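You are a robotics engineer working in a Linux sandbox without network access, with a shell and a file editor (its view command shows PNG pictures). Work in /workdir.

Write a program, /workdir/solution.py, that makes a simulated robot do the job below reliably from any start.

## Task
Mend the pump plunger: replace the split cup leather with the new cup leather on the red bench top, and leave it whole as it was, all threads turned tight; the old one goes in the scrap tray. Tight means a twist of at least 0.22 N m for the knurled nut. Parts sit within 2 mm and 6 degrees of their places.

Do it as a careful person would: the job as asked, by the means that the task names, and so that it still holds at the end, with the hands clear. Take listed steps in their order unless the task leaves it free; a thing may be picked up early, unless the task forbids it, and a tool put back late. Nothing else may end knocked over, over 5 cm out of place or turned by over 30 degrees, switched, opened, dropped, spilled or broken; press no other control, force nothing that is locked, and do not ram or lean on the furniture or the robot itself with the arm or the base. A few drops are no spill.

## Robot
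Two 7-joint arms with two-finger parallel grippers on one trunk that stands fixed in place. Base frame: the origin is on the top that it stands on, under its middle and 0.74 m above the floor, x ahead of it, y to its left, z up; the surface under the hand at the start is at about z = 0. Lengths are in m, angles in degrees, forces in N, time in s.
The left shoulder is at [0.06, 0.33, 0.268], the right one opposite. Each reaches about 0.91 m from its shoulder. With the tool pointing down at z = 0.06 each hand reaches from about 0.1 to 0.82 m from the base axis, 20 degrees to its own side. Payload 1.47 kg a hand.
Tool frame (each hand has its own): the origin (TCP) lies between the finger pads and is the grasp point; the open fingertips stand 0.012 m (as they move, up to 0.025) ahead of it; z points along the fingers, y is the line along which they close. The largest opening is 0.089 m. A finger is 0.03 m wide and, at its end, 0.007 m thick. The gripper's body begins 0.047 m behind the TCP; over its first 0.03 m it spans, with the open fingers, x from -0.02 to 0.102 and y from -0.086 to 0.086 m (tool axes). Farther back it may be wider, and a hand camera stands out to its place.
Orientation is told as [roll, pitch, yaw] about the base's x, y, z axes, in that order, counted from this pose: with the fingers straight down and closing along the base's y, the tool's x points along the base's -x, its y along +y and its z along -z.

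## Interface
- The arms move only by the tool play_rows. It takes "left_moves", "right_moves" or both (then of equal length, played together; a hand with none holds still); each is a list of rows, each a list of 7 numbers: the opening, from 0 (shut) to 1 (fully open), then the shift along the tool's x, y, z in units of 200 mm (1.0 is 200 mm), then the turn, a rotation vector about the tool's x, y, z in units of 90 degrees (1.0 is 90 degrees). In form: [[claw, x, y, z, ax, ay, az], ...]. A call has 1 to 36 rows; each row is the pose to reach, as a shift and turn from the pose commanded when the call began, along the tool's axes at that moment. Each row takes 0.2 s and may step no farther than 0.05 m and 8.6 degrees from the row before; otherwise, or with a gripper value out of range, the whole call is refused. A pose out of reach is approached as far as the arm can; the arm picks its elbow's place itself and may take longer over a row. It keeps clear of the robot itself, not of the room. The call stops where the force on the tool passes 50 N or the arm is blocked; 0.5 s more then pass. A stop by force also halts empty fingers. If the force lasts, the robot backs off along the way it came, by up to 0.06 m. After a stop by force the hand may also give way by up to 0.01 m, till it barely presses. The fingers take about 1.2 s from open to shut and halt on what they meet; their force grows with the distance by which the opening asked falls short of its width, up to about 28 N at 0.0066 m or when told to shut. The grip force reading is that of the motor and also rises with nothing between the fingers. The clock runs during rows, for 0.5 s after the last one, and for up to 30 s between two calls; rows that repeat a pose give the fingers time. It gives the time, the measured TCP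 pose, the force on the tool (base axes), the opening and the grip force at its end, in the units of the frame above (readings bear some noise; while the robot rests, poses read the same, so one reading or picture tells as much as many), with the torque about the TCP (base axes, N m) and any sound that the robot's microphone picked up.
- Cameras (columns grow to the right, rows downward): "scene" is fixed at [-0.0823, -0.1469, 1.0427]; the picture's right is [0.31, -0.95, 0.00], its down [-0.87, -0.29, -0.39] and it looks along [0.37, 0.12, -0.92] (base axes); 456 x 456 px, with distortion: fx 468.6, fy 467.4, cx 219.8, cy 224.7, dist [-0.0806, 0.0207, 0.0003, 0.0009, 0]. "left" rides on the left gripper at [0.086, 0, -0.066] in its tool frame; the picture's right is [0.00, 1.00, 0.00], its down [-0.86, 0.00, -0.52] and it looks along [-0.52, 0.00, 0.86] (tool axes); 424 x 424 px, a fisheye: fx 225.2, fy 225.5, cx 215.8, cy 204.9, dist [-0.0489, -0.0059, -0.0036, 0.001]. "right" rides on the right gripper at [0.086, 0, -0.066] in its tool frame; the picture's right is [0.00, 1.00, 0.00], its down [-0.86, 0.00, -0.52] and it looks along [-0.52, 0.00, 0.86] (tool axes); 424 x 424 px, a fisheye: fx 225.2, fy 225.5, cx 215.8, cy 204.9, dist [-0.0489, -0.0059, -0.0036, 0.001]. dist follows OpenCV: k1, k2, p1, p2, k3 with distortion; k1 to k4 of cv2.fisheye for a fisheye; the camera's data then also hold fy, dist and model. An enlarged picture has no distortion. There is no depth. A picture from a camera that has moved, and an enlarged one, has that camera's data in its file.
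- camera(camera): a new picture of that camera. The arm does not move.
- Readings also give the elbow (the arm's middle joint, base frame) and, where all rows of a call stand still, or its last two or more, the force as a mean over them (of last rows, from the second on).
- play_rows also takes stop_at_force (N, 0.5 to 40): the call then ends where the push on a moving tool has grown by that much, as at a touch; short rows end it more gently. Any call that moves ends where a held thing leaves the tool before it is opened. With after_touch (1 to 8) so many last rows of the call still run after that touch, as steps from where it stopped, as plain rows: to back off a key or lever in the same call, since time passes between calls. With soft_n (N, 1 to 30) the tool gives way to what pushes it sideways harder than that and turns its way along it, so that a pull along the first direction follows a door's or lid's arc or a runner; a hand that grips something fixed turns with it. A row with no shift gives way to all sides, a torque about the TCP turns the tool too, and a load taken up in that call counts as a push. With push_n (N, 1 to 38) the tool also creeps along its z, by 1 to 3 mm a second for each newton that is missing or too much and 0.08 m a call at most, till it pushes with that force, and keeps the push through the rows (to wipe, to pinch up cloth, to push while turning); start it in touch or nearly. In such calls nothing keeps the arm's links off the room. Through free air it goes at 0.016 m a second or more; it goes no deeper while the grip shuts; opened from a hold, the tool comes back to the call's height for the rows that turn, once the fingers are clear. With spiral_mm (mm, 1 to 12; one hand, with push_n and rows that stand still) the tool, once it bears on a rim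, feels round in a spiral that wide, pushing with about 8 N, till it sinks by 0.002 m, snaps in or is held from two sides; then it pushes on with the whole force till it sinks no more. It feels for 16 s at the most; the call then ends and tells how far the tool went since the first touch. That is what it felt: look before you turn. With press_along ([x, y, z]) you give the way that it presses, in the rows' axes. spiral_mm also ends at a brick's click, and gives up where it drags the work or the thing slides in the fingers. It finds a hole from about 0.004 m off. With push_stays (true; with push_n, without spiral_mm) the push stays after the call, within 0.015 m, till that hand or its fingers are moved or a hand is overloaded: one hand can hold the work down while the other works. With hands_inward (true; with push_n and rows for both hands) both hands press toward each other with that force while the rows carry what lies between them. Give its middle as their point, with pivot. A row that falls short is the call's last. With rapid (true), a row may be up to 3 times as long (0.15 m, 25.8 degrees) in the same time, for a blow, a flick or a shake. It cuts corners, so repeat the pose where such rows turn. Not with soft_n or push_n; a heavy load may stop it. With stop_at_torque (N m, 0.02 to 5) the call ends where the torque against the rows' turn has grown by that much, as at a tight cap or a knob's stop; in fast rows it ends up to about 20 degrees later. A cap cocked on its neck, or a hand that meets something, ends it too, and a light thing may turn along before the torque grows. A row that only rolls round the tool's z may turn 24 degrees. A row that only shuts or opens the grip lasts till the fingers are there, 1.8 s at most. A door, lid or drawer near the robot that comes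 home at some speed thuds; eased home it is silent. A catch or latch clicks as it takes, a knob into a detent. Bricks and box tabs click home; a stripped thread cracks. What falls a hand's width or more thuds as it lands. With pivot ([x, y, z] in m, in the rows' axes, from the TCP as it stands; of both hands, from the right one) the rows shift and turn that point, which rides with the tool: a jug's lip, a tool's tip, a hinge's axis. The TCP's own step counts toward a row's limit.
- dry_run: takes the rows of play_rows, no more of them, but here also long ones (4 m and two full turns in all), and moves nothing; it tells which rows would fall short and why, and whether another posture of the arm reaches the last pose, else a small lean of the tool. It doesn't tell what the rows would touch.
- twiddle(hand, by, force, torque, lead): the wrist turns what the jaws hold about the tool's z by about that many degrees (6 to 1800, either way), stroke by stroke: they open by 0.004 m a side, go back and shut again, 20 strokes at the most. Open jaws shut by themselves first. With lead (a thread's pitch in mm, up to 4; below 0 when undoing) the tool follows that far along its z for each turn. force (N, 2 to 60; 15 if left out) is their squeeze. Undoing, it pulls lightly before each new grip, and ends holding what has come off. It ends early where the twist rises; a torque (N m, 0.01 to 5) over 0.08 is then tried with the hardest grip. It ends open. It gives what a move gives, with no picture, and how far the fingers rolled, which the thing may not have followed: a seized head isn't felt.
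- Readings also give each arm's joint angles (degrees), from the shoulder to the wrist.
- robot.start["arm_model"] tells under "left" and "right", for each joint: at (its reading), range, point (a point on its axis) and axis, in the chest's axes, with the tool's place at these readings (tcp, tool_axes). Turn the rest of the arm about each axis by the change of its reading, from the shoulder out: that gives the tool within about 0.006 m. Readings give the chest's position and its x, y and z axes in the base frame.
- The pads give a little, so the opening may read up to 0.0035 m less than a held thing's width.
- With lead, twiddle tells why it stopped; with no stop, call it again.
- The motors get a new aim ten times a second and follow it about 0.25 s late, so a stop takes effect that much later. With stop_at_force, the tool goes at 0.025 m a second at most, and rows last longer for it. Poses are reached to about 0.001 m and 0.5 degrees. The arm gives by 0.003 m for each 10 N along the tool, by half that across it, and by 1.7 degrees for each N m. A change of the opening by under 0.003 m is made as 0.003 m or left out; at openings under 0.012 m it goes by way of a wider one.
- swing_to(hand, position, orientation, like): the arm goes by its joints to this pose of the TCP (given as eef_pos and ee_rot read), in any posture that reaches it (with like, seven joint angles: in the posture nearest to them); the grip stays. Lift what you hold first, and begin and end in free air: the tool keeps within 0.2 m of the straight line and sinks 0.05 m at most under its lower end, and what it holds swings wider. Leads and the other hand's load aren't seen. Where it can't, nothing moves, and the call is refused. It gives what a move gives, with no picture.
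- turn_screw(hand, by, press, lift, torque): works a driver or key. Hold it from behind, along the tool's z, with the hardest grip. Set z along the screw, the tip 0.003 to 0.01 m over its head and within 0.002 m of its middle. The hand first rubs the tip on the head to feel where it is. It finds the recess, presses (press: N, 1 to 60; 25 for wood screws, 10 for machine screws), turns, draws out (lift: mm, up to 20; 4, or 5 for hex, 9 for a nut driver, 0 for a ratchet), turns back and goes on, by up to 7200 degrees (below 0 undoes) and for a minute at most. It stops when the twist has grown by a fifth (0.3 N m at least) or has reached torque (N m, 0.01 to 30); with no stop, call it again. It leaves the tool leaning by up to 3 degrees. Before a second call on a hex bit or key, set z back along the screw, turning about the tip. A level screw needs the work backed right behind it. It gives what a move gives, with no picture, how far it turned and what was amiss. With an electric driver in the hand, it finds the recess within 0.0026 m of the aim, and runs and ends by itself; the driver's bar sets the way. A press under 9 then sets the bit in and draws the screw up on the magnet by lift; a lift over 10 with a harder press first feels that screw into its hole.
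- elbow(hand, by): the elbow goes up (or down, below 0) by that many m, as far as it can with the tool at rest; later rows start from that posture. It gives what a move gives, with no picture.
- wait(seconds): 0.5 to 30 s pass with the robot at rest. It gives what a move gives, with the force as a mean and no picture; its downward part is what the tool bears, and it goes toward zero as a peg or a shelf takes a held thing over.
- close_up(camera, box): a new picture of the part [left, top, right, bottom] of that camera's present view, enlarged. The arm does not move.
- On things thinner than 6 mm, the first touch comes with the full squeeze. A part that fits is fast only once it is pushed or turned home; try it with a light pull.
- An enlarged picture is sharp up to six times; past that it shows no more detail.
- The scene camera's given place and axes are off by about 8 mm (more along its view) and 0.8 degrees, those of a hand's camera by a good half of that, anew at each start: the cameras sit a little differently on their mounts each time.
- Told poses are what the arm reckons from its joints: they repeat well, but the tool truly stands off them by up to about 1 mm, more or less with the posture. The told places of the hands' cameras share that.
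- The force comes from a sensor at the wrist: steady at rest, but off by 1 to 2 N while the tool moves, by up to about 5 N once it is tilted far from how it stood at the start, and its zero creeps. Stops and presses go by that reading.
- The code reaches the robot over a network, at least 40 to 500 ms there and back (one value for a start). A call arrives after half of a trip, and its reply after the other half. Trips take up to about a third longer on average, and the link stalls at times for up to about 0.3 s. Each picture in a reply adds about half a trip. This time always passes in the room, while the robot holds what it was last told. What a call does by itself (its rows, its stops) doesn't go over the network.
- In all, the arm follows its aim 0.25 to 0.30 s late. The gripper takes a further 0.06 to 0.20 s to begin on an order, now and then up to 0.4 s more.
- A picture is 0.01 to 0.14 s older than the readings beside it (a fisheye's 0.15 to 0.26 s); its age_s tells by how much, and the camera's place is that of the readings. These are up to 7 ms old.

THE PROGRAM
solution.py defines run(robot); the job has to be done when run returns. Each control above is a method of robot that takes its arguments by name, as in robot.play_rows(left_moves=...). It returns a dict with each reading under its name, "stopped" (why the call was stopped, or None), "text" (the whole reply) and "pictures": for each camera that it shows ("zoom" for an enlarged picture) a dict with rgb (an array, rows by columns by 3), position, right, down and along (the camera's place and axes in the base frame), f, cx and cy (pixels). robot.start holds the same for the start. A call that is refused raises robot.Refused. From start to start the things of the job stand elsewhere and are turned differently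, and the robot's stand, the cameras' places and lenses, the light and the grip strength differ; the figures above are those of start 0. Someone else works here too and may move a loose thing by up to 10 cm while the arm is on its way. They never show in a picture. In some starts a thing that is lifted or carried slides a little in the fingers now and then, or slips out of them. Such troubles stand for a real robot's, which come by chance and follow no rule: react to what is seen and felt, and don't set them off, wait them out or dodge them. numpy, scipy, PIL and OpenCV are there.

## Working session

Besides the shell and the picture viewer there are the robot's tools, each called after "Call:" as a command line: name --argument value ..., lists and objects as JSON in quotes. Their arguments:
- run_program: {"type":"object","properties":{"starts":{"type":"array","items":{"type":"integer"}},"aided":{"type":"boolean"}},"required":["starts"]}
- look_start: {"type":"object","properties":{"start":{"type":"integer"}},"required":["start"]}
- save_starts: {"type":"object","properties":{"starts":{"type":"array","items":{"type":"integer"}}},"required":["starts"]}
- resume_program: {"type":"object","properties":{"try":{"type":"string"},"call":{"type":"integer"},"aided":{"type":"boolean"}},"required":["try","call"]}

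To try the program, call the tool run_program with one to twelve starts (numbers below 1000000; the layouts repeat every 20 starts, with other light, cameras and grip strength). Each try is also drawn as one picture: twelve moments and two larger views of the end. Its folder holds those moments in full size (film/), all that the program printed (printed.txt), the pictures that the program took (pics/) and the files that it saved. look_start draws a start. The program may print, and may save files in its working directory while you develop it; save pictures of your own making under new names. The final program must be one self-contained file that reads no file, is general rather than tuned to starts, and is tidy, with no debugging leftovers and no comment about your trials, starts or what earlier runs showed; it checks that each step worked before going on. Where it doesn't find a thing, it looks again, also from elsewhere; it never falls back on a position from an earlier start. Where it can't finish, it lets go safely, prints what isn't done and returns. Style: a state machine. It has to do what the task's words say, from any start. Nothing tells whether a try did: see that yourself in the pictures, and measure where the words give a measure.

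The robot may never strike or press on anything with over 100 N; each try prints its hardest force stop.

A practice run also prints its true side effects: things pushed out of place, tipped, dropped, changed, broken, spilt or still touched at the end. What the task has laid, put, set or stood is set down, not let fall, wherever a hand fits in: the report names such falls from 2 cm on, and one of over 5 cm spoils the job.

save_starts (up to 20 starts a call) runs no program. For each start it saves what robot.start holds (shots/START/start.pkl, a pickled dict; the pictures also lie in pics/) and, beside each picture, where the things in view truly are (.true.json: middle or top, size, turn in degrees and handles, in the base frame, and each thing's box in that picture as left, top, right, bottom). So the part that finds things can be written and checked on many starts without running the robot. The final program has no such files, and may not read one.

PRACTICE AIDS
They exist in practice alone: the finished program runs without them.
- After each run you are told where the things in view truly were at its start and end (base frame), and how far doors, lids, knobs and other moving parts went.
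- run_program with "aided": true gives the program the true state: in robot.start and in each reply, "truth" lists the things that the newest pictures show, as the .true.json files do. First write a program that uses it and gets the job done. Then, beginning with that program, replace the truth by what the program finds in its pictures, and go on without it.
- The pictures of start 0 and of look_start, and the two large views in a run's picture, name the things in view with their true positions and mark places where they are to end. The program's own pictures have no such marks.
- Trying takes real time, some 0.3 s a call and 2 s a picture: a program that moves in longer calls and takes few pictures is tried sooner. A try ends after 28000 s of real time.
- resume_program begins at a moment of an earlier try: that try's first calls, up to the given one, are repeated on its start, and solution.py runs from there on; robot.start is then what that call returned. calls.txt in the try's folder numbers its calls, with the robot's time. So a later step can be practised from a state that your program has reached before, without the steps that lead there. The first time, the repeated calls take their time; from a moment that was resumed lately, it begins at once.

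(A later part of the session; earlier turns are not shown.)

Call:
run_program --starts '[80011,80031,80008,80015,80004,80018,80000,80006]' --aided true

```text
start 80011: the program ran to its end; ended at 721 s after 409 calls; force stops 1, the hardest at 50 N; side effects: none; picture: runs/040_start80011/film.png
truly, at the start (base frame, m): cup leather middle [0.173, 0.289, 0.008], turned -62.0 degrees; brass spacer middle [0.22, 0.05, 0.085], turned -90.0 degrees; cup leather middle [0.22, 0.05, 0.094], turned -90.0 degrees; iron follower middle [0.22, 0.05, 0.109], turned -90.0 degrees; fibre washer middle [0.22, 0.05, 0.119], turned -90.0 degrees; knurled nut middle [0.22, 0.05, 0.129], turned -90.0 degrees; split cup leather middle [0.22, 0.05, 0.064], turned -90.0 degrees; plunger scrap top [0.23, -0.15, 0.004], turned -90.0 degrees; plunger leaflet middle [0.51, 0.078, 0.133], turned -104.0 degrees; scrap tray middle [0.23, -0.15, 0.014], turned -90.0 degrees
truly, at the end (base frame, m): cup leather middle [0.22, 0.05, 0.064], turned 115.0 degrees; brass spacer middle [0.22, 0.05, 0.085], turned -91.0 degrees; cup leather middle [0.22, 0.049, 0.094], turned -92.0 degrees; iron follower middle [0.22, 0.05, 0.109], turned -98.0 degrees; fibre washer middle [0.22, 0.05, 0.119], turned -105.0 degrees; knurled nut middle [0.22, 0.05, 0.129], turned 3.0 degrees; split cup leather middle [0.234, -0.153, 0.012], turned -152.0 degrees; plunger scrap top [0.23, -0.15, 0.004], turned -90.0 degrees; scrap tray middle [0.23, -0.15, 0.014], turned -90.0 degrees; plunger leaflet middle [0.51, 0.078, 0.133], turned -104.0 degrees
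The knurled nut left the fingers.
SLIDE LIFT_OFF cup leather 9.5
The cup leather left the fingers.
SLIDE LIFT_OFF brass spacer 18.5
SLIDE LIFT_OFF split cup leather 4.8
SLIDE FETCH cup leather 9.8
The cup leather left the fingers.
SLIDE FETCH brass spacer 18.6
SLIDE FETCH cup leather 8.8
SLIDE FETCH knurled nut 10.1
The knurled nut left the fingers.
The plunger is mended.

start 80031: the program ran to its end; ended at 753 s after 419 calls; force stops 0; side effects: none; picture: runs/040_start80031/film.png
truly, at the start (base frame, m): cup leather middle [0.173, 0.289, 0.008], turned -62.0 degrees; brass spacer middle [0.22, 0.05, 0.085], turned -90.0 degrees; cup leather middle [0.22, 0.05, 0.094], turned -90.0 degrees; iron follower middle [0.22, 0.05, 0.109], turned -90.0 degrees; fibre washer middle [0.22, 0.05, 0.119], turned -90.0 degrees; knurled nut middle [0.22, 0.05, 0.129], turned -90.0 degrees; split cup leather middle [0.22, 0.05, 0.064], turned -90.0 degrees; plunger scrap top [0.23, -0.15, 0.004], turned -90.0 degrees; plunger leaflet middle [0.51, 0.078, 0.133], turned -104.0 degrees; scrap tray middle [0.23, -0.15, 0.014], turned -90.0 degrees
truly, at the end (base frame, m): cup leather middle [0.22, 0.05, 0.064], turned -56.0 degrees; brass spacer middle [0.22, 0.049, 0.085], turned -103.0 degrees; cup leather middle [0.22, 0.05, 0.094], turned -61.0 degrees; iron follower middle [0.22, 0.05, 0.109], turned -94.0 degrees; fibre washer middle [0.22, 0.051, 0.119], turned -97.0 degrees; knurled nut middle [0.22, 0.05, 0.129], turned -99.0 degrees; split cup leather middle [0.235, -0.147, 0.012], turned -151.0 degrees; plunger scrap top [0.23, -0.15, 0.004], turned -90.0 degrees; scrap tray middle [0.23, -0.15, 0.014], turned -90.0 degrees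; plunger leaflet middle [0.51, 0.078, 0.133], turned -104.0 degrees
SLIDE LIFT_OFF cup leather 8.1
SLIDE LIFT_OFF brass spacer 13.6
SLIDE LIFT_OFF split cup leather 3.2
SLIDE FETCH cup leather 8.9
SLIDE FETCH brass spacer 14.4
SLIDE FETCH cup leather 10.2
SLIDE FETCH knurled nut 8.8
The knurled nut left the fingers.
The plunger is mended.

start 80008: the program ran to its end; ended at 763 s after 437 calls; force stops 2, the hardest at 50 N; side effects: none; picture: runs/040_start80008/film.png
truly, at the start (base frame, m): cup leather middle [0.291, 0.157, 0.008], turned -163.0 degrees; brass spacer middle [0.22, 0.05, 0.085], turned -90.0 degrees; cup leather middle [0.22, 0.05, 0.094], turned -90.0 degrees; iron follower middle [0.22, 0.05, 0.109], turned -90.0 degrees; fibre washer middle [0.22, 0.05, 0.119], turned -90.0 degrees; knurled nut middle [0.22, 0.05, 0.129], turned -90.0 degrees; split cup leather middle [0.22, 0.05, 0.064], turned -90.0 degrees; plunger scrap top [0.23, -0.15, 0.004], turned -90.0 degrees; plunger leaflet middle [0.535, 0.123, 0.133], turned -92.0 degrees; scrap tray middle [0.23, -0.15, 0.014], turned -90.0 degrees
truly, at the end (base frame, m): cup leather middle [0.22, 0.05, 0.064], turned 107.0 degrees; brass spacer middle [0.22, 0.05, 0.085], turned -96.0 degrees; cup leather middle [0.22, 0.05, 0.094], turned -32.0 degrees; iron follower middle [0.22, 0.05, 0.109], turned -94.0 degrees; fibre washer middle [0.221, 0.049, 0.119], turned -107.0 degrees; knurled nut middle [0.22, 0.05, 0.129], turned -46.0 degrees; split cup leather middle [0.221, -0.154, 0.012], turned -52.0 degrees; plunger scrap top [0.23, -0.15, 0.004], turned -90.0 degrees; scrap tray middle [0.23, -0.15, 0.014], turned -90.0 degrees; plunger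 leaflet middle [0.535, 0.123, 0.133], turned -92.0 degrees
SLIDE LIFT_OFF cup leather 8.1
SLIDE LIFT_OFF brass spacer 18.0
SLIDE LIFT_OFF split cup leather 5.0
SLIDE FETCH cup leather 9.2
SLIDE FETCH brass spacer 19.1
The brass spacer left the fingers.
SLIDE FETCH cup leather 9.4
SLIDE FETCH knurled nut 9.7
The knurled nut left the fingers.
The knurled nut left the fingers.
The plunger is mended.

start 80015: the program ran to its end; ended at 798 s after 389 calls; force stops 1, the hardest at 50 N; side effects: none; picture: runs/040_start80015/film.png
truly, at the start (base frame, m): cup leather middle [0.222, 0.086, 0.008], turned -128.0 degrees; brass spacer middle [0.27, -0.1, 0.085], turned -90.0 degrees; cup leather middle [0.27, -0.1, 0.094], turned -90.0 degrees; iron follower middle [0.27, -0.1, 0.109], turned -90.0 degrees; fibre washer middle [0.27, -0.1, 0.119], turned -90.0 degrees; knurled nut middle [0.27, -0.1, 0.129], turned -90.0 degrees; split cup leather middle [0.27, -0.1, 0.064], turned -90.0 degrees; plunger scrap top [0.28, -0.3, 0.004], turned -90.0 degrees; plunger leaflet middle [0.496, -0.123, 0.133], turned -99.0 degrees; scrap tray middle [0.28, -0.3, 0.014], turned -90.0 degrees
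truly, at the end (base frame, m): cup leather middle [0.27, -0.1, 0.064], turned -108.0 degrees; brass spacer middle [0.27, -0.1, 0.085], turned -157.0 degrees; cup leather middle [0.27, -0.1, 0.094], turned 123.0 degrees; iron follower middle [0.271, -0.1, 0.109], turned -94.0 degrees; fibre washer middle [0.27, -0.099, 0.119], turned -95.0 degrees; knurled nut middle [0.27, -0.1, 0.129], turned 63.0 degrees; split cup leather middle [0.277, -0.3, 0.012], turned -141.0 degrees; plunger scrap top [0.28, -0.3, 0.004], turned -90.0 degrees; plunger leaflet middle [0.496, -0.123, 0.133], turned -99.0 degrees; scrap tray middle [0.28, -0.3, 0.014], turned -90.0 degrees
SLIDE LIFT_OFF cup leather 9.6
SLIDE LIFT_OFF brass spacer 15.7
SLIDE LIFT_OFF split cup leather 4.8
SLIDE FETCH cup leather 8.9
SLIDE FETCH brass spacer 15.6
SLIDE FETCH cup leather 9.4
SLIDE FETCH knurled nut 8.1
The plunger is mended.

start 80004: the program ran to its end; ended at 635 s after 349 calls; force stops 1, the hardest at 50 N; side effects: none; picture: runs/040_start80004/film.png
truly, at the start (base frame, m): cup leather middle [0.298, 0.231, 0.008], turned -130.0 degrees; brass spacer middle [0.262, 0.092, 0.085], turned -135.0 degrees; cup leather middle [0.262, 0.092, 0.094], turned -135.0 degrees; iron follower middle [0.262, 0.092, 0.109], turned -135.0 degrees; fibre washer middle [0.262, 0.092, 0.119], turned -135.0 degrees; knurled nut middle [0.262, 0.092, 0.129], turned -135.0 degrees; split cup leather middle [0.262, 0.092, 0.064], turned -135.0 degrees; plunger scrap top [0.127, -0.057, 0.004], turned -135.0 degrees; plunger leaflet middle [0.53, 0.049, 0.133], turned -139.0 degrees; scrap tray middle [0.127, -0.057, 0.014], turned -135.0 degrees
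truly, at the end (base frame, m): cup leather middle [0.262, 0.092, 0.064], turned -160.0 degrees; brass spacer middle [0.261, 0.092, 0.085], turned -136.0 degrees; cup leather middle [0.261, 0.092, 0.094], turned -137.0 degrees; iron follower middle [0.262, 0.091, 0.109], turned -137.0 degrees; fibre washer middle [0.262, 0.091, 0.119], turned -138.0 degrees; knurled nut middle [0.262, 0.092, 0.129], turned 72.0 degrees; split cup leather middle [0.128, -0.057, 0.012], turned -134.0 degrees; plunger scrap top [0.127, -0.057, 0.004], turned -135.0 degrees; plunger leaflet middle [0.53, 0.049, 0.133], turned -139.0 degrees; scrap tray middle [0.127, -0.057, 0.014], turned -135.0 degrees
SLIDE LIFT_OFF cup leather 8.4
SLIDE LIFT_OFF brass spacer 14.1
SLIDE LIFT_OFF split cup leather 4.9
SLIDE FETCH cup leather 9.6
SLIDE FETCH brass spacer 16.0
SLIDE FETCH cup leather 8.1
SLIDE FETCH knurled nut 8.9
The plunger is mended.

start 80018: the program ran to its end; ended at 650 s after 366 calls; force stops 0; side effects: none; picture: runs/040_start80018/film.png
truly, at the start (base frame, m): cup leather middle [0.225, 0.262, 0.008], turned 61.0 degrees; brass spacer middle [0.22, 0.1, 0.085], turned -90.0 degrees; cup leather middle [0.22, 0.1, 0.094], turned -90.0 degrees; iron follower middle [0.22, 0.1, 0.109], turned -90.0 degrees; fibre washer middle [0.22, 0.1, 0.119], turned -90.0 degrees; knurled nut middle [0.22, 0.1, 0.129], turned -90.0 degrees; split cup leather middle [0.22, 0.1, 0.064], turned -90.0 degrees; plunger scrap top [0.23, -0.1, 0.004], turned -90.0 degrees; plunger leaflet middle [0.528, 0.278, 0.133], turned -101.0 degrees; scrap tray middle [0.23, -0.1, 0.014], turned -90.0 degrees
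truly, at the end (base frame, m): cup leather middle [0.22, 0.1, 0.064], turned 27.0 degrees; brass spacer middle [0.22, 0.1, 0.085], turned -91.0 degrees; cup leather middle [0.221, 0.1, 0.094], turned -92.0 degrees; iron follower middle [0.22, 0.1, 0.109], turned -90.0 degrees; fibre washer middle [0.221, 0.1, 0.119], turned -95.0 degrees; knurled nut middle [0.22, 0.1, 0.129], turned 43.0 degrees; split cup leather middle [0.233, -0.105, 0.012], turned -53.0 degrees; plunger scrap top [0.23, -0.1, 0.004], turned -90.0 degrees; scrap tray middle [0.23, -0.1, 0.014], turned -90.0 degrees; plunger leaflet middle [0.528, 0.278, 0.133], turned -101.0 degrees
SLIDE LIFT_OFF cup leather 8.4
The cup leather left the fingers.
The cup leather left the fingers.
SLIDE LIFT_OFF brass spacer 14.8
SLIDE LIFT_OFF split cup leather 4.6
The split cup leather left the fingers.
SLIDE FETCH cup leather 10.1
SLIDE FETCH brass spacer 19.3
SLIDE FETCH cup leather 9.6
SLIDE FETCH knurled nut 9.6
The plunger is mended.

start 80000: the program ran to its end; ended at 729 s after 419 calls; force stops 0; side effects: none; picture: runs/040_start80000/film.png
truly, at the start (base frame, m): cup leather middle [0.078, 0.111, 0.008], turned 87.0 degrees; brass spacer middle [0.22, -0.05, 0.085], turned -90.0 degrees; cup leather middle [0.22, -0.05, 0.094], turned -90.0 degrees; iron follower middle [0.22, -0.05, 0.109], turned -90.0 degrees; fibre washer middle [0.22, -0.05, 0.119], turned -90.0 degrees; knurled nut middle [0.22, -0.05, 0.129], turned -90.0 degrees; split cup leather middle [0.22, -0.05, 0.064], turned -90.0 degrees; plunger scrap top [0.23, -0.25, 0.004], turned -90.0 degrees; plunger leaflet middle [0.501, 0.054, 0.133], turned -97.0 degrees; scrap tray middle [0.23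, -0.25, 0.014], turned -90.0 degrees
truly, at the end (base frame, m): cup leather middle [0.22, -0.05, 0.064], turned -141.0 degrees; brass spacer middle [0.22, -0.05, 0.085], turned -140.0 degrees; cup leather middle [0.219, -0.05, 0.094], turned -91.0 degrees; iron follower middle [0.22, -0.05, 0.109], turned -74.0 degrees; fibre washer middle [0.22, -0.049, 0.119], turned -94.0 degrees; knurled nut middle [0.22, -0.05, 0.129], turned 50.0 degrees; split cup leather middle [0.233, -0.246, 0.012], turned -94.0 degrees; plunger scrap top [0.23, -0.25, 0.004], turned -90.0 degrees; scrap tray middle [0.23, -0.25, 0.014], turned -90.0 degrees; plunger leaflet middle [0.501, 0.054, 0.133], turned -97.0 degrees
SLIDE LIFT_OFF cup leather 8.3
SLIDE LIFT_OFF brass spacer 15.8
SLIDE LIFT_OFF split cup leather 4.6
The split cup leather left the fingers.
SLIDE FETCH split cup leather -1.0
SLIDE FETCH cup leather 8.7
FETCH was hindered: a pose is out of reach
SLIDE FETCH brass spacer 18.0
SLIDE FETCH cup leather 8.6
SLIDE FETCH knurled nut 10.2
The plunger is mended.

start 80006: the program ran to its end; ended at 655 s after 370 calls; force stops 1, the hardest at 50 N; side effects: none; picture: runs/040_start80006/film.png
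truly, at the start (base frame, m): cup leather middle [0.221, 0.094, 0.008], turned -147.0 degrees; brass spacer middle [0.27, -0.1, 0.085], turned -90.0 degrees; cup leather middle [0.27, -0.1, 0.094], turned -90.0 degrees; iron follower middle [0.27, -0.1, 0.109], turned -90.0 degrees; fibre washer middle [0.27, -0.1, 0.119], turned -90.0 degrees; knurled nut middle [0.27, -0.1, 0.129], turned -90.0 degrees; split cup leather middle [0.27, -0.1, 0.064], turned -90.0 degrees; plunger scrap top [0.28, -0.3, 0.004], turned -90.0 degrees; scrap tray middle [0.28, -0.3, 0.014], turned -90.0 degrees; plunger leaflet middle [0.522, 0.047, 0.133], turned -106.0 degrees
truly, at the end (base frame, m): cup leather middle [0.27, -0.1, 0.064], turned -117.0 degrees; brass spacer middle [0.27, -0.1, 0.085], turned -93.0 degrees; cup leather middle [0.27, -0.1, 0.094], turned -138.0 degrees; iron follower middle [0.27, -0.1, 0.109], turned -104.0 degrees; fibre washer middle [0.27, -0.1, 0.119], turned -95.0 degrees; knurled nut middle [0.27, -0.1, 0.129], turned 62.0 degrees; split cup leather middle [0.281, -0.301, 0.012], turned -140.0 degrees; plunger scrap top [0.28, -0.3, 0.004], turned -90.0 degrees; scrap tray middle [0.28, -0.3, 0.014], turned -90.0 degrees; plunger leaflet middle [0.522, 0.047, 0.133], turned -106.0 degrees
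SLIDE LIFT_OFF cup leather 8.1
SLIDE LIFT_OFF brass spacer 14.7
SLIDE LIFT_OFF split cup leather 3.1
SLIDE FETCH cup leather 9.2
SLIDE FETCH brass spacer 19.2
SLIDE FETCH cup leather 8.7
SLIDE FETCH knurled nut 9.7
The plunger is mended.
```

```bash
cd /workdir; ls; ls runs | tail -8; grep -n "passed its limit" runs/040_*/log.txt | cut -c1-260
```

```text
__pycache__
build.sh
col0.py
dev.py
devtail.py
fitstats.py
geo.py
hooks
lg.sh
mont.py
natslips.py
ortho0.py
pics
prof.py
prog.py
rp.py
runs
shots
slides.py
slides2.py
solution.py
src
src_v1
src_v2
st.sh
start0
sub.py
surv0.py
surv1.py
t_cal.py
t_cal2.py
t_cal3.py
t_cam.py
t_fit.py
t_held.py
t_held2.py
t_seat.py
t_state.py
t_survey.py
tmp
040_start80000
040_start80004
040_start80006
040_start80008
040_start80011
040_start80015
040_start80018
040_start80031
runs/040_start80004/log.txt:258:  194 [340.3]  l p[0.3001, 0.23, 0.0408] r[0.9, 0.2, -143.5] F[-1.1, 0.9, 4.5] Mz-0.01 g0.01 j[7, -18, 20, 172, 15, 25, 49] T[0.308, 0.219, 0.008] y-134 t0  stopped in row 1 (left hand): the force on the tool passed its limit at
runs/040_start80006/log.txt:315:  230 [403.0]  r p[0.3031, 0.1215, 0.0404] r[-0.8, 0.3, -118.0] F[0.8, 0.1, 0.2] Mz0.0 g0.0104 j[42, 26, 20, 119, -12, 38, 8] T[0.29, 0.13, 0.008] y-83 t0  stopped in row 1 (right hand): the force on the tool passed its limit at
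runs/040_start80008/log.txt:254:  190 [327.1]  l p[0.2913, 0.1575, 0.0408] r[1.1, 0.1, -127.1] F[0.5, 0.4, 0.6] Mz0.01 g0.0051 j[19, -12, 20, 166, 10, 24, 83] T[0.303, 0.149, 0.008] y-161 t0  stopped in row 1 (left hand): the force on the tool passed its limit
runs/040_start80008/log.txt:347:  251 [438.6]  l p[0.3444, 0.2311, 0.0405] r[0.2, -0.2, 110.2] F[0.1, 0.1, 0.8] Mz0.0 g0.0 j[34, -8, -16, 163, -5, 25, -47] T[0.349, 0.232, 0.008] y-108 t0  stopped in row 1 (left hand): the force on the tool passed its limit at
runs/040_start80011/log.txt:242:  181 [308.1]  r p[0.2214, 0.0518, 0.0977] r[0.4, 0.1, -112.7] F[8.3, -3.2, 1.4] Mz-0.2 g0.024 j[46, 2, 22, 139, -2, 39, 1] T[0.22, 0.05, 0.064] y-91 t0  stopped in row 1 (right hand): the force on the tool passed its limit at 5
runs/040_start80015/log.txt:264:  196 [393.3]  r p[0.2257, 0.0874, 0.0403] r[-0.4, 0.0, -121.3] F[0.0, -0.9, 0.7] Mz-0.01 g0.0368 j[39, 17, 29, 133, -15, 33, 20] T[0.22, 0.091, 0.008] y-125 t0  stopped in row 1 (right hand): the force on the tool passed its li
```

```bash
cd /workdir; cat build.sh; cat hooks/slide.py; cat hooks/drop.py; wc -l src/*
```

```text
#!/bin/bash
# ./build.sh [final | resume RUN CALL [hook.py]]
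cd /workdir; cat src/a_vision.py src/b_arm.py src/c_job.py > prog.py
if [ "$1" = final ]; then cp prog.py solution.py; else cat prog.py devtail.py > solution.py; fi
if [ "$1" = resume ]; then python - <<PY >> solution.py
import pickle,zlib,base64
S=pickle.loads(zlib.decompress(open('runs/$2/states.pkl','rb').read()))
print('_RESUME=',base64.b64encode(zlib.compress(S[$3])))
PY
[ -n "$4" ] && cat $4 >> solution.py; fi
if [ "$1" = hook ]; then cat $2 >> solution.py; fi
python -c "import ast;ast.parse(open('solution.py').read())"; python -m pyflakes prog.py 2>/dev/null

# ======== hook: parts sit much lower in the fingers than believed ========
import random as _rd
_D=dict(rng=None,state=None,d=0,done=set())
_step0=Mender.step
def _step1(self,state):
    if _D['rng'] is None: _D['rng']=_rd.Random(int(abs(sum(self.robot.start['left_eef_pos'])+7*sum(self.robot.start['right_eef_pos']))*1e5))
    _D['state']=state
    return _step0(self,state)
Mender.step=_step1
_shut=Arm.shut_on
def _shut1(self,width):
    m=_M[0]; part=m.part; st=_D['state']; _D['d']=0
    if st in (State.LIFT_OFF,State.FETCH) and part.kind in (SPACER,LEATHER,SPLIT,NUT) and (st,part) not in _D['done'] and not self.pose.lean:
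        _D['done'].add((st,part))
        top=(part.seat if st is State.LIFT_OFF else 0)+part.kind.height
        overlap=top-(self.pose.place[2]-fingertip(width))
        d=overlap-(_D['rng'].uniform(4,10) if part.kind is SPACER else _D["rng"].uniform(3.3,5.5))*MM
        self.go(self.pose.raised(d)); _w('    SLIDE',part.kind.name,round(d*1e3,1)); print('SLIDE',st.name,part.kind.name,round(d*1e3,1))
        if st is State.FETCH: _D['d']=d
    return _shut(self,width)
Arm.shut_on=_shut1
_mh=Mender.measure_held
def _mh1(self):
    d,_D['d']=_D['d'],0; arm=self.arm
    def back(): arm.in_hand=Lie(arm.in_hand.middle-(0,0,d),arm.in_hand.axis)
    late=_D['rng'].random()<0.6
    if d and not late: back()
    ok=_mh(self)
    if d and late: back()
    return ok
Mender.measure_held=_mh1

# ======== hook: deliberate drops near the rod ========
import random as _rd
_D=dict(rng=None,done=set(),state=None,t0=0,truth=None)
def _truth_of(m):
    r=m.arm.robot.play_rows(**m.arm.moves(m.arm.rows([m.arm.pose]*2))) ; m.arm.reply=r
    c=[t for t in (r.get('truth') or []) if t['name']==m.part.kind.name]
    known=[p.lie.middle for p in m.bench.loose if p is not m.part]+[p.kind.standing(m.bench.rod,p.seat).middle for p in m.bench.stack]
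    c=[t for t in c if all(np.linalg.norm(np.array(t['centre'])-k)>0.02 for k in known)]
    return c[0] if c else None
_step0=Mender.step
def _step1(self,state):
    if _D['rng'] is None: _D['rng']=_rd.Random(int(abs(sum(self.robot.start['left_eef_pos'])+7*sum(self.robot.start['right_eef_pos']))*1e5))
    _D['state']=state
    if DROP_ONLY_DISASSEMBLY and self.scrapped: return State.DONE
    try: return _step0(self,state)
    except _GiveUp:
        _w('GIVEUP'); print('GAVE UP on',self.part.kind.name,_D['truth'] and (_D['truth']['centre'],_D['truth']['tilt']))
        t=_D['truth']; _D['t0']=0
        if t is None or distance(t['centre'],self.bench.rod)<0.06 or self.arm.holding: return State.DONE
        self.back_out(); self.part.lie=Lie(np.array(t['centre']),UP)
        if self.part not in self.bench.loose: self.bench.loose.append(self.part)
        if self.part is self.split: return State.DONE
        return State.DECIDE
Mender.step=_step1
class _GiveUp(Exception): pass
_lf=Mender.look_from
def _lf1(self,*a):
    if _D['t0'] and _D['state'] is State.SEARCH and self.robot.n-_D['t0']>DROP_BUDGET: raise _GiveUp
    return _lf(self,*a)
Mender.look_from=_lf1
_travel=Mender.travel
def _travel1(self,goal,rest=0):
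    arm,rng=self.arm,_D['rng']
    if _D['state'] is State.FIT and arm.holding: _travel(self,goal,rest)
    key=(self.part,_D['state'] is State.FIT)
    if arm.holding and _D['state'] in (State.PARK,State.SCRAP,State.FIT) and key not in _D['done'] and distance(arm.pose.place,self.bench.rod)<0.01:
        _D['done'].add(key)
        if rng.random()<DROP_SHARE:
            d=rng.uniform(*DROP_RANGE); way=np.r_[direction(rng.uniform(0,360)),0]
            a=arm.pose.raised(0.02 if not key[1] else 0); b=replace(a,place=a.place+d*way); c=replace(a,place=a.place+(d+0.03)*way)
            arm.go(a,rest=1); arm.go(b,step=0.01,rest=1)
            arm.holding=None; arm.opening=min(self.part.width+0.015,FULL_OPENING)
            arm.follow([b,b.path_to(c,0.016,8)[0],c,c,c,c,c,c] if rng.random()<0.5 else [b]*5+[c]*3)
            arm.open(FULL_OPENING); arm.go(arm.pose.at_height(0.3),rest=3)
            t=_D['truth']=_truth_of(self); arm.go(c)
            rel=t and np.round((np.array(t['centre'])-np.r_[self.bench.rod,0])*1e3).astype(int).tolist()
            _w('DROP',self.part.kind.name,'d',round(d*1e3),'rel',rel,'T',t and (t['centre'],t['tilt']),'@',self.robot.n)
            print('DROP',self.part.kind.name,rel,t and t['tilt'])
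            _D['t0']=self.robot.n
            self.part.lie=self.part.kind.standing(arm.place())
            raise Dropped
    return _travel(self,goal,rest)
Mender.travel=_travel1
DROP_ONLY_DISASSEMBLY=False; DROP_SHARE=0.3; DROP_RANGE=(0.002,0.07); DROP_BUDGET=250
  483 src/a_vision.py
  301 src/b_arm.py
  902 src/c_job.py
 1686 total
```

```bash
cd /workdir; sed -n 250,260p runs/040_start80004/log.txt | cut -c1-330; echo; sed -n 308,317p runs/040_start80006/log.txt | cut -c1-330; echo; sed -n 236,244p runs/040_start80011/log.txt | cut -c1-330; echo; sed -n 258,266p runs/040_start80015/log.txt | cut -c1-330
```

```text
   189 dry every row is in reach
  190 [333.6]  l p[0.2935, 0.2286, 0.0803] r[-0.3, 0.0, -143.9] F[-0.2, -0.1, 0.2] Mz0.0 g0.0657 j[8, -29, 19, 170, 14, 39, 50] T[0.298, 0.231, 0.008] y-130 t0    E r0.2 t0.3 z0.9
   191 close_up
    FIT level cup leather [297.7, 231.1, 8.1] t 0 az 25 exp [293.2, 228.4, 8.0] m 0.96 c 1.0
    FIT level cup leather [299.4, 231.3, 7.9] t 180 az -88 exp [293.2, 228.4, 8.0] m 0.38 c 1.0
  192 [337.1]  l p[0.2982, 0.2308, 0.0251] r[-0.3, 0.0, -143.4] F[-0.3, -0.1, 0.3] Mz0.0 g0.0657 j[5, -13, 22, 171, 12, 21, 51] T[0.298, 0.231, 0.008] y-130 t0 [6]   E r0.5 t-0.1 z0.7
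  193 [337.9]  l p[0.2976, 0.231, 0.0341] r[-0.3, 0.0, -143.4] F[-0.2, -0.1, 0.5] Mz0.0 g0.0657 j[6, -16, 21, 171, 13, 24, 51] T[0.298, 0.231, 0.008] y-130 t0    E r-0.1 t-0.1 z0.1
    SLIDE cup leather 9.6
  194 [340.3]  l p[0.3001, 0.23, 0.0408] r[0.9, 0.2, -143.5] F[-1.1, 0.9, 4.5] Mz-0.01 g0.01 j[7, -18, 20, 172, 15, 25, 49] T[0.308, 0.219, 0.008] y-134 t0  stopped in row 1 (left hand): the force on the tool passed its limit at 50 N (the readings are from after the  
SEARCH cup leather @ 194
  195 [342.2]  l p[0.3003, 0.2301, 0.0404] r[0.8, 0.2, -143.4] F[-0.1, -0.2, 0.1] Mz0.01 g0.0647 j[7, -18, 20, 171, 14, 25, 49] T[0.306, 0.222, 0.008] y-134 t0   

  226 [396.8]  r p[0.2995, 0.1206, 0.0797] r[-0.1, 0.1, -118.2] F[0.0, 0.2, -0.4] Mz0.01 g0.0657 j[42, 20, 21, 118, -10, 43, 8] T[0.301, 0.121, 0.008] y-86 t0    E r0.3 t0.7 z0.3
   227 close_up
    FIT level cup leather [299.9, 120.2, 7.9] t 0 az 69 exp [300.0, 120.0, 8.0] m 0.96 c 1.0
    FIT level cup leather [301.0, 122.2, 8.0] t 180 az 58 exp [300.0, 120.0, 8.0] m 0.37 c 1.0
  228 [400.2]  r p[0.2998, 0.12, 0.0247] r[-0.1, 0.0, -118.2] F[0.0, 0.3, -0.3] Mz0.01 g0.0657 j[44, 27, 18, 119, -14, 36, 10] T[0.301, 0.121, 0.008] y-86 t0 [6]   E r-0.3 t0.0 z0.3
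  229 [401.0]  r p[0.2996, 0.1195, 0.0329] r[-0.1, 0.0, -118.3] F[-0.1, -0.3, -0.9] Mz0.0 g0.0657 j[43, 26, 19, 119, -14, 37, 10] T[0.301, 0.121, 0.008] y-86 t0    E r-0.8 t-0.0 z-0.3
    SLIDE cup leather 8.7
  230 [403.0]  r p[0.3031, 0.1215, 0.0404] r[-0.8, 0.3, -118.0] F[0.8, 0.1, 0.2] Mz0.0 g0.0104 j[42, 26, 20, 119, -12, 38, 8] T[0.29, 0.13, 0.008] y-83 t0  stopped in row 1 (right hand): the force on the tool passed its limit at 50 N (the readings are from after the 
SEARCH cup leather @ 230
  231 [404.8]  r p[0.3026, 0.1213, 0.0392] r[-0.7, 0.3, -118.4] F[0.0, 0.0, -0.9] Mz0.0 g0.0657 j[42, 26, 20, 119, -13, 37, 9] T[0.288, 0.132, 0.008] y-84 t0   

LIFT_OFF split cup leather @ 176
  177 [297.5]  r p[0.3196, 0.2501, 0.0991] r[-0.1, 0.0, -114.0] F[0.0, -0.3, -0.3] Mz-0.03 g0.0696 j[54, 41, 16, 82, -12, 59, 7] T[0.22, 0.05, 0.064] y-90 t0   
  178 [300.7]  r p[0.221, 0.0499, 0.1702] r[-0.2, -0.1, -113.1] F[0.0, -0.1, -0.1] Mz-0.03 g0.0696 j[46, -7, 20, 134, 3, 52, -2] T[0.22, 0.05, 0.064] y-90 t0    E r0.0 t-0.0 z0.2
  179 [304.7]  r p[0.2208, 0.0501, 0.0859] r[0.0, 0.0, -112.8] F[0.1, 0.0, -0.1] Mz-0.03 g0.0696 j[46, 3, 21, 140, -2, 37, 1] T[0.22, 0.05, 0.064] y-90 t0 [8]   E r0.1 t0.2 z0.4
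  180 [305.5]  r p[0.2205, 0.0499, 0.0904] r[0.0, 0.0, -112.8] F[0.0, -0.3, -0.3] Mz-0.03 g0.0696 j[46, 2, 21, 140, -1, 38, 1] T[0.22, 0.05, 0.064] y-90 t0    E r-0.2 t0.4 z0.1
    SLIDE split cup leather 4.8
  181 [308.1]  r p[0.2214, 0.0518, 0.0977] r[0.4, 0.1, -112.7] F[8.3, -3.2, 1.4] Mz-0.2 g0.024 j[46, 2, 22, 139, -2, 39, 1] T[0.22, 0.05, 0.064] y-91 t0  stopped in row 1 (right hand): the force on the tool passed its limit at 50 N (the readings are from after the 
RECOVER split cup leather @ 181
  182 [309.9]  r p[0.2215, 0.0518, 0.0977] r[0.4, 0.1, -112.7] F[0.0, 0.0, -0.3] Mz-0.03 g0.0648 j[46, 2, 22, 139, -2, 39, 1] T[0.22, 0.05, 0.064] y-91 t0   

    FIT level cup leather [223.4, 87.4, 8.0] t 180 az 59 exp [221.3, 82.5, 8.0] m 0.36 c 1.0
  193 [388.8]  r p[0.2229, 0.086, 0.0241] r[0.2, 0.1, -121.3] F[0.3, -0.3, -0.4] Mz0.0 g0.0648 j[40, 19, 27, 133, -18, 30, 23] T[0.222, 0.086, 0.008] y-128 t0 [6]   E r0.3 t-0.7 z-0.3
  194 [389.9]  r p[0.2225, 0.0853, 0.0332] r[0.2, 0.1, -121.3] F[0.4, -0.5, -0.6] Mz0.0 g0.0648 j[40, 18, 28, 134, -16, 32, 22] T[0.222, 0.086, 0.008] y-128 t0    E r-0.4 t-0.6 z-0.1
    SLIDE cup leather 8.9
  195 [392.5]  r p[0.2247, 0.0877, 0.0395] r[-0.4, 0.3, -121.3] F[0.8, -0.8, 3.8] Mz0.02 g0.0461 j[39, 17, 29, 133, -15, 32, 20] T[0.221, 0.089, 0.01] y-127 t6   
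SEARCH cup leather @ 195
  196 [393.3]  r p[0.2257, 0.0874, 0.0403] r[-0.4, 0.0, -121.3] F[0.0, -0.9, 0.7] Mz-0.01 g0.0368 j[39, 17, 29, 133, -15, 33, 20] T[0.22, 0.091, 0.008] y-125 t0  stopped in row 1 (right hand): the force on the tool passed its limit at 50 N (the readings are from after the 
  197 [400.5]  r p[0.2249, 0.0865, 0.1996] r[-0.1, 0.5, -121.3] F[0.1, -0.5, -0.3] Mz0.0 g0.0648 j[35, -3, 33, 125, 2, 57, 8] T[0.221, 0.091, 0.008] y-125 t0 [20]   E r-1.1 t0.4 z-0.4
  198 [402.2]  r p[0.2249, 0.0865, 0.1996] r[-0.1, 0.5, -121.3] F[0.1, -0.6, -0.3] Mz0.0 g0.0888 j[35, -3, 33, 125, 2, 57, 8] T[0.221, 0.091, 0.008] y-125 t0   
```

```bash
cd /workdir; cat src/b_arm.py
```

```text
# ---------------------------------------------------------------- the hand and the room it needs

FULL_OPENING, FINGER_WIDTH = 0.0887, 0.03
HOVER = 0.055                       # the hand stops so far short of a grip, and goes on by touch
OVER_PLUNGER, HIGH = 0.2, 0.38      # heights that are clear of the plunger, and of everything on the bench
SHOULDER_HEIGHT, ARM_LENGTH = 0.268, 0.645
WRIST_BACK, WRIST_ASIDE = 0.247, 0.076  # from the TCP to the joint where the forearm ends


def tool_axes(roll_pitch_yaw):
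    return Rotation.from_euler("xyz", roll_pitch_yaw, degrees=True).as_matrix() @ np.diag([-1.0, 1.0, -1.0])


def fingertip(opening):
    """How far the fingertips stand ahead of the TCP; they swing forward as they shut."""
    return np.sqrt(0.055 ** 2 - (0.0355 - (FULL_OPENING - opening) / 2) ** 2) - 0.030


@dataclass(frozen=True)
class Pose:
    """A pose of the TCP. The yaw is not wrapped; a lean about the closing line raises the camera."""
    place: np.ndarray
    yaw: float
    lean: float = 0.0
    roll: float = 0.0

    @property
    def angles(self):
        return np.array([self.yaw, self.lean, self.roll], float)

    @cached_property
    def axes(self):
        return tool_axes(self.angles[::-1])

    def at_height(self, height):
        return replace(self, place=np.r_[self.place[:2], height])

    def raised(self, rise, turn=0.0):
        return replace(self, place=self.place + rise * UP, yaw=self.yaw + turn)

    def shifted(self, shift):
        """Moved along its own axes."""
        return replace(self, place=self.place + self.axes @ shift)

    @property
    def hover(self):
        return self.shifted((0, 0, -HOVER))

    def path_to(self, goal, step, turn):
        shift, change = goal.place - self.place, goal.angles - self.angles
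        count = int(np.ceil(max(np.linalg.norm(shift) / step, np.linalg.norm(change) / turn, 1e-6)))
        return [Pose(self.place + share * shift, *(self.angles + share * change))
                for share in np.arange(1, count + 1) / count]


def hand_shape(opening):
    """Points on the fingers and a little outside the body, the camera and the wrist, in the tool frame."""
    fingers = [(x, side * (opening / 2 + outward), z)
               for z, thickness in ((fingertip(opening), 0.007), (0, 0.012), (-0.02, 0.022), (-0.04, 0.04))
               for x, side, outward in product((-0.015, 0, 0.015), (-1, 1), (0, thickness))]
    body = product((-0.026, 0, 0.02), np.linspace(-0.092, 0.092, 11), (-0.041,))
    camera = product(np.linspace(0.04, 0.11, 5), np.linspace(-0.05, 0.05, 7), (-0.041, -0.1))
    wrist = [(*0.052 * direction(angle), z) for angle in range(0, 360, 20) for z in (-0.071, -0.11, -0.15, -0.23)]
    return np.array([*fingers, *body, *camera, *wrist])


@dataclass(frozen=True)
class Solid:
    """An upright block on a rounded rectangle. Its front may lean back by so much for each m of height."""
    middle: np.ndarray
    height: float
    radius: float = 0.0
    size: tuple = (0.0, 0.0)
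    yaw: float = 0.0
    lean: float = 0.0
    bottom: float = -1.0

    def gap(self, points):
        cos, sin = direction(self.yaw)
        x, y, z = np.moveaxis(points - np.r_[self.middle[:2], 0], -1, 0)
        u, v = x * cos + y * sin, y * cos - x * sin
        along = np.maximum(u - self.size[0] / 2, (self.lean * z - u - self.size[0] / 2) / np.hypot(1, self.lean))
        across = abs(v) - self.size[1] / 2
        flat = np.hypot(np.maximum(along, 0), np.maximum(across, 0)) + np.minimum(np.maximum(along, across), 0)
        return np.max([flat - self.radius, z - self.height, self.bottom - z], axis=0)


def clearance(solids, points):
    return np.min([solid.gap(points) for solid in solids], axis=0)


def room_at(poses, shape, solids):
    """For each pose, how far the shape that the tool carries is from the nearest solid."""
    return clearance(solids, np.array([pose.place + shape @ pose.axes.T for pose in poses])).min(1)


# ---------------------------------------------------------------- an arm

class Dropped(Exception):
    """What the hand held has left it."""


class Blocked(Exception):
    """The arm met something, or has no way to its goal."""


class Stuck(Exception):
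    """The job cannot be finished."""


class Arm:
    """Moves one arm between poses. Rows count from the commanded pose, so that is kept track of."""

    def __init__(self, robot, hand):
        self.robot, self.hand = robot, hand
        self.side = 1 if hand == "left" else -1
        self.reply = robot.start
        self.shoulder = np.array(robot.start["arm_model"][hand]["point"][0][:2])
        self.opening = FULL_OPENING
        self.holding = None         # the gap between the fingers, while they hold something
        self.in_hand = None         # how that lies, in the tool frame
        self.mount, self.bench_hue = np.zeros(6), None
        self.pose = self.commanded_place = self.commanded_axes = None
        self.take_measured_pose(self.yaw_at(self.place(), 0))
        self.first_view = View(robot.start["pictures"][hand], self.place(), self.axes(), self.mount, np.zeros(2))

    def read(self, name):
        return np.array(self.reply[f"{self.hand}_{name}"])

    def place(self):
        return self.read("eef_pos")

    def axes(self):
        return tool_axes(self.read("ee_rot"))

    def reach_to(self, place):
        return distance(place, self.shoulder)

    def reaches(self, pose):
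        """Whether the pose is neither too far from the shoulder nor too close to it."""
        wrist = pose.shifted((0, 0, -WRIST_BACK)).place
        *across, along = (wrist - np.r_[self.shoulder, SHOULDER_HEIGHT]) @ pose.axes
        return self.reach_to(wrist) > 0.172 and np.hypot(np.hypot(*across) - WRIST_ASIDE, along) < ARM_LENGTH

    def awkwardness(self, place):
        """A cost for working at this place, at the end of the reach or close to either shoulder."""
        reach, from_other = self.reach_to(place), distance(place, self.shoulder * (1, -1))
        return (2 * max(2 * (0.28 - reach), reach - 0.52, 0) + (0 if 0.175 < reach < 0.68 else 0.5)
                + 6 * max(0.27 - from_other, 0))

    def yaw_at(self, place, twist):
        """The yaw at this place with the wrist so far from its middle, where the camera points outward."""
        return bearing(place[:2] - self.shoulder) + 180 + twist

    def twist_of(self, pose):
        return pose.yaw - self.yaw_at(pose.place, 0)

    def take_pose(self, pose):
        self.pose, self.commanded_place, self.commanded_axes = pose, pose.place, pose.axes

    def take_measured_pose(self, rough_yaw):
        yaw, *leans = self.read("ee_rot")[::-1]
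        leans = [lean if abs(lean) > 4 else 0 for lean in leans]
        self.take_pose(Pose(self.place(), rough_yaw + wrap(yaw - rough_yaw), *leans))
        self.commanded_axes = self.axes()

    def rows(self, path):
        axes = self.commanded_axes
        return [[*(pose.place - self.commanded_place) @ axes / 0.2,
                 *Rotation.from_matrix(axes.T @ pose.axes).as_rotvec(degrees=True) / 90] for pose in path]

    def moves(self, rows):
        return {f"{self.hand}_moves": [[self.opening / FULL_OPENING, *map(float, row)] for row in rows]}

    def play(self, rows, path, **guards):
        """Plays the rows that lead along this path. False if a guard ended them."""
        way = path[-1].place - self.pose.place
        self.reply = self.robot.play_rows(**self.moves(rows), **guards)
        stopped, short = self.reply["stopped"], "out of reach" in self.reply["text"]
        guarded = bool(stopped) and "asked" in stopped
        if stopped or short or self.has_lost_load():
            nearest = min(path, key=lambda pose: np.linalg.norm(pose.place - self.place())
                          + MM * abs(wrap(pose.yaw - self.read("ee_rot")[2])))
            self.take_measured_pose(nearest.yaw)
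            if guarded and "as far along" in stopped and way.any():
                onward = unit(way) * (unit(way) @ (self.place() - nearest.place))
                self.take_pose(replace(nearest, place=nearest.place + onward))
        self.check_load()
        if (stopped or short) and not guarded:
            raise Blocked(stopped or "a pose is out of reach")
        return not guarded

    def follow(self, path, **guards):
        """Moves through the poses, one to a row. False if a guard ended the move."""
        for first in range(0, len(path), 36):
            piece = path[first:first + 36]
            if not self.play(self.rows(piece), piece, **guards):
                return False
            self.take_pose(piece[-1])
        return True

    def go(self, goal, step=0.03, turn=8, rest=0, **guards):
        return self.follow(self.pose.path_to(goal, step, turn) + [goal] * rest, **guards)

    def rise(self):
        """Lifts the hand over everything on the bench, and draws it in as far as that takes."""
        low, high = (self.pose.at_height(max(height, self.pose.place[2])) for height in (OVER_PLUNGER, HIGH))
        while not self.reaches(high) and self.reach_to(high.place) > 0.4:
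            high = replace(high, place=high.place + 0.02 * unit(np.r_[self.shoulder - high.place[:2], 0]))
        self.follow(self.pose.path_to(low, 0.03, 8) + low.path_to(high, 0.03, 8))

    def roll(self, angle, rest=0, **guards):
        """Only rolls the upright tool, which may be done in longer rows."""
        path = self.pose.path_to(self.pose.raised(0, angle), 1, 23) + [self.pose.raised(0, angle)] * rest
        if not self.play([[0, 0, 0, 0, 0, (self.pose.yaw - pose.yaw) / 90] for pose in path], path, **guards):
            return False
        self.pose = path[-1]
        self.commanded_axes = self.commanded_axes @ Rotation.from_euler("z", -angle, degrees=True).as_matrix()
        return True

    def trim(self):
        """In free air: lets the next move make up a part of what the tool is off, or all of it if that is much."""
        shift, turn = self.place() - self.commanded_place, Rotation.from_matrix(self.commanded_axes.T @ self.axes())
        if np.linalg.norm(shift) > 3 * MM:
            self.take_measured_pose(self.pose.yaw)
        else:
            self.commanded_axes = self.commanded_axes @ Rotation.from_rotvec(0.3 * turn.as_rotvec()).as_matrix()
            self.commanded_place = self.commanded_place + 0.3 * shift

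    def has_lost_load(self):
        return self.holding and ("left the tool" in self.reply["text"]
                                 or self.read("finger_gap") < self.holding - 6 * MM)

    def check_load(self):
        if self.has_lost_load():
            self.holding = None
            raise Dropped

    def can_follow(self, poses):
        for step, turn in ((0.05, 15), (0.1, 45)):
            path = [pose for a, b in zip([self.pose, *poses], poses) for pose in a.path_to(b, step, turn)]
            if len(path) <= 36:
                break
        return "fall short" not in self.robot.dry_run(**self.moves(self.rows(path)))["text"]

    def swing(self, goal):
        """Goes by the joints, ending with the elbow up. A rolled tool is to point across at the other arm."""
        joints = [-self.side * bearing(goal.place[:2] - self.shoulder), -30, 0, 125, 0, 85,
                  self.side * self.twist_of(goal)]
        if goal.roll:
            joints = [10, -40, 5, 165, 105, 77, -45 - goal.lean]
        self.reply = self.robot.swing_to(hand=self.hand, position=goal.place.tolist(), like=np.array(joints).tolist(),
                                         orientation=wrap(goal.angles[::-1]).tolist())
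        if self.reply["stopped"]:
            self.take_measured_pose(self.yaw_at(self.place(), 0))
        else:
            self.take_pose(goal)
        self.check_load()
        if self.reply["stopped"]:
            raise Blocked(self.reply["stopped"])

    def keep_elbow_up(self):
        if abs(self.read("joint angles")[2]) > 30:
            self.reply = self.robot.elbow(hand=self.hand, by=0.3)
            self.check_load()

    def open(self, opening):
        opening = min(opening, FULL_OPENING)
        if opening != self.opening:
            self.opening, self.holding = opening, None
            self.reply = self.robot.play_rows(**self.moves([[0] * 6]))
            if self.reply["stopped"]:
                self.take_measured_pose(self.pose.yaw)

    def shut_on(self, width):
        """Shuts the fingers; true if they now hold something of this width."""
        self.open(0.0)
        if -5 * MM < self.read("finger_gap") - width < 3 * MM:
            self.holding = float(self.read("finger_gap"))
        return bool(self.holding)

    def view_of(self, picture):
        view = View(picture, self.place(), self.axes(), self.mount, self.bench_hue)
        self.bench_hue = view.bench_hue
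        return view

    def picture(self):
        return self.view_of(self.robot.camera(camera=self.hand)["pictures"][self.hand])

    def close_up(self, places, radius):
        """An enlarged picture that shows so much round each of the places."""
        first = self.first_view
        corners = np.array([place + radius * np.r_[direction(angle), rise]
                            for place in places for angle in range(0, 360, 45) for rise in (-0.25, 0.25)])
        pixels = first.project(first.tcp + (corners - self.place()) @ self.axes() @ first.tool_axes.T)
        half = int(np.clip(np.ptp(pixels, axis=0).max() / 2 + 4, 36, 150))
        middle = np.clip((pixels.min(0) + pixels.max(0)) / 2, half, len(first.picture["rgb"]) - 1 - half).astype(int)
        reply = self.robot.close_up(camera=self.hand, box=np.r_[middle - half, middle + half].tolist())
        return self.view_of(reply["pictures"]["zoom"])
```

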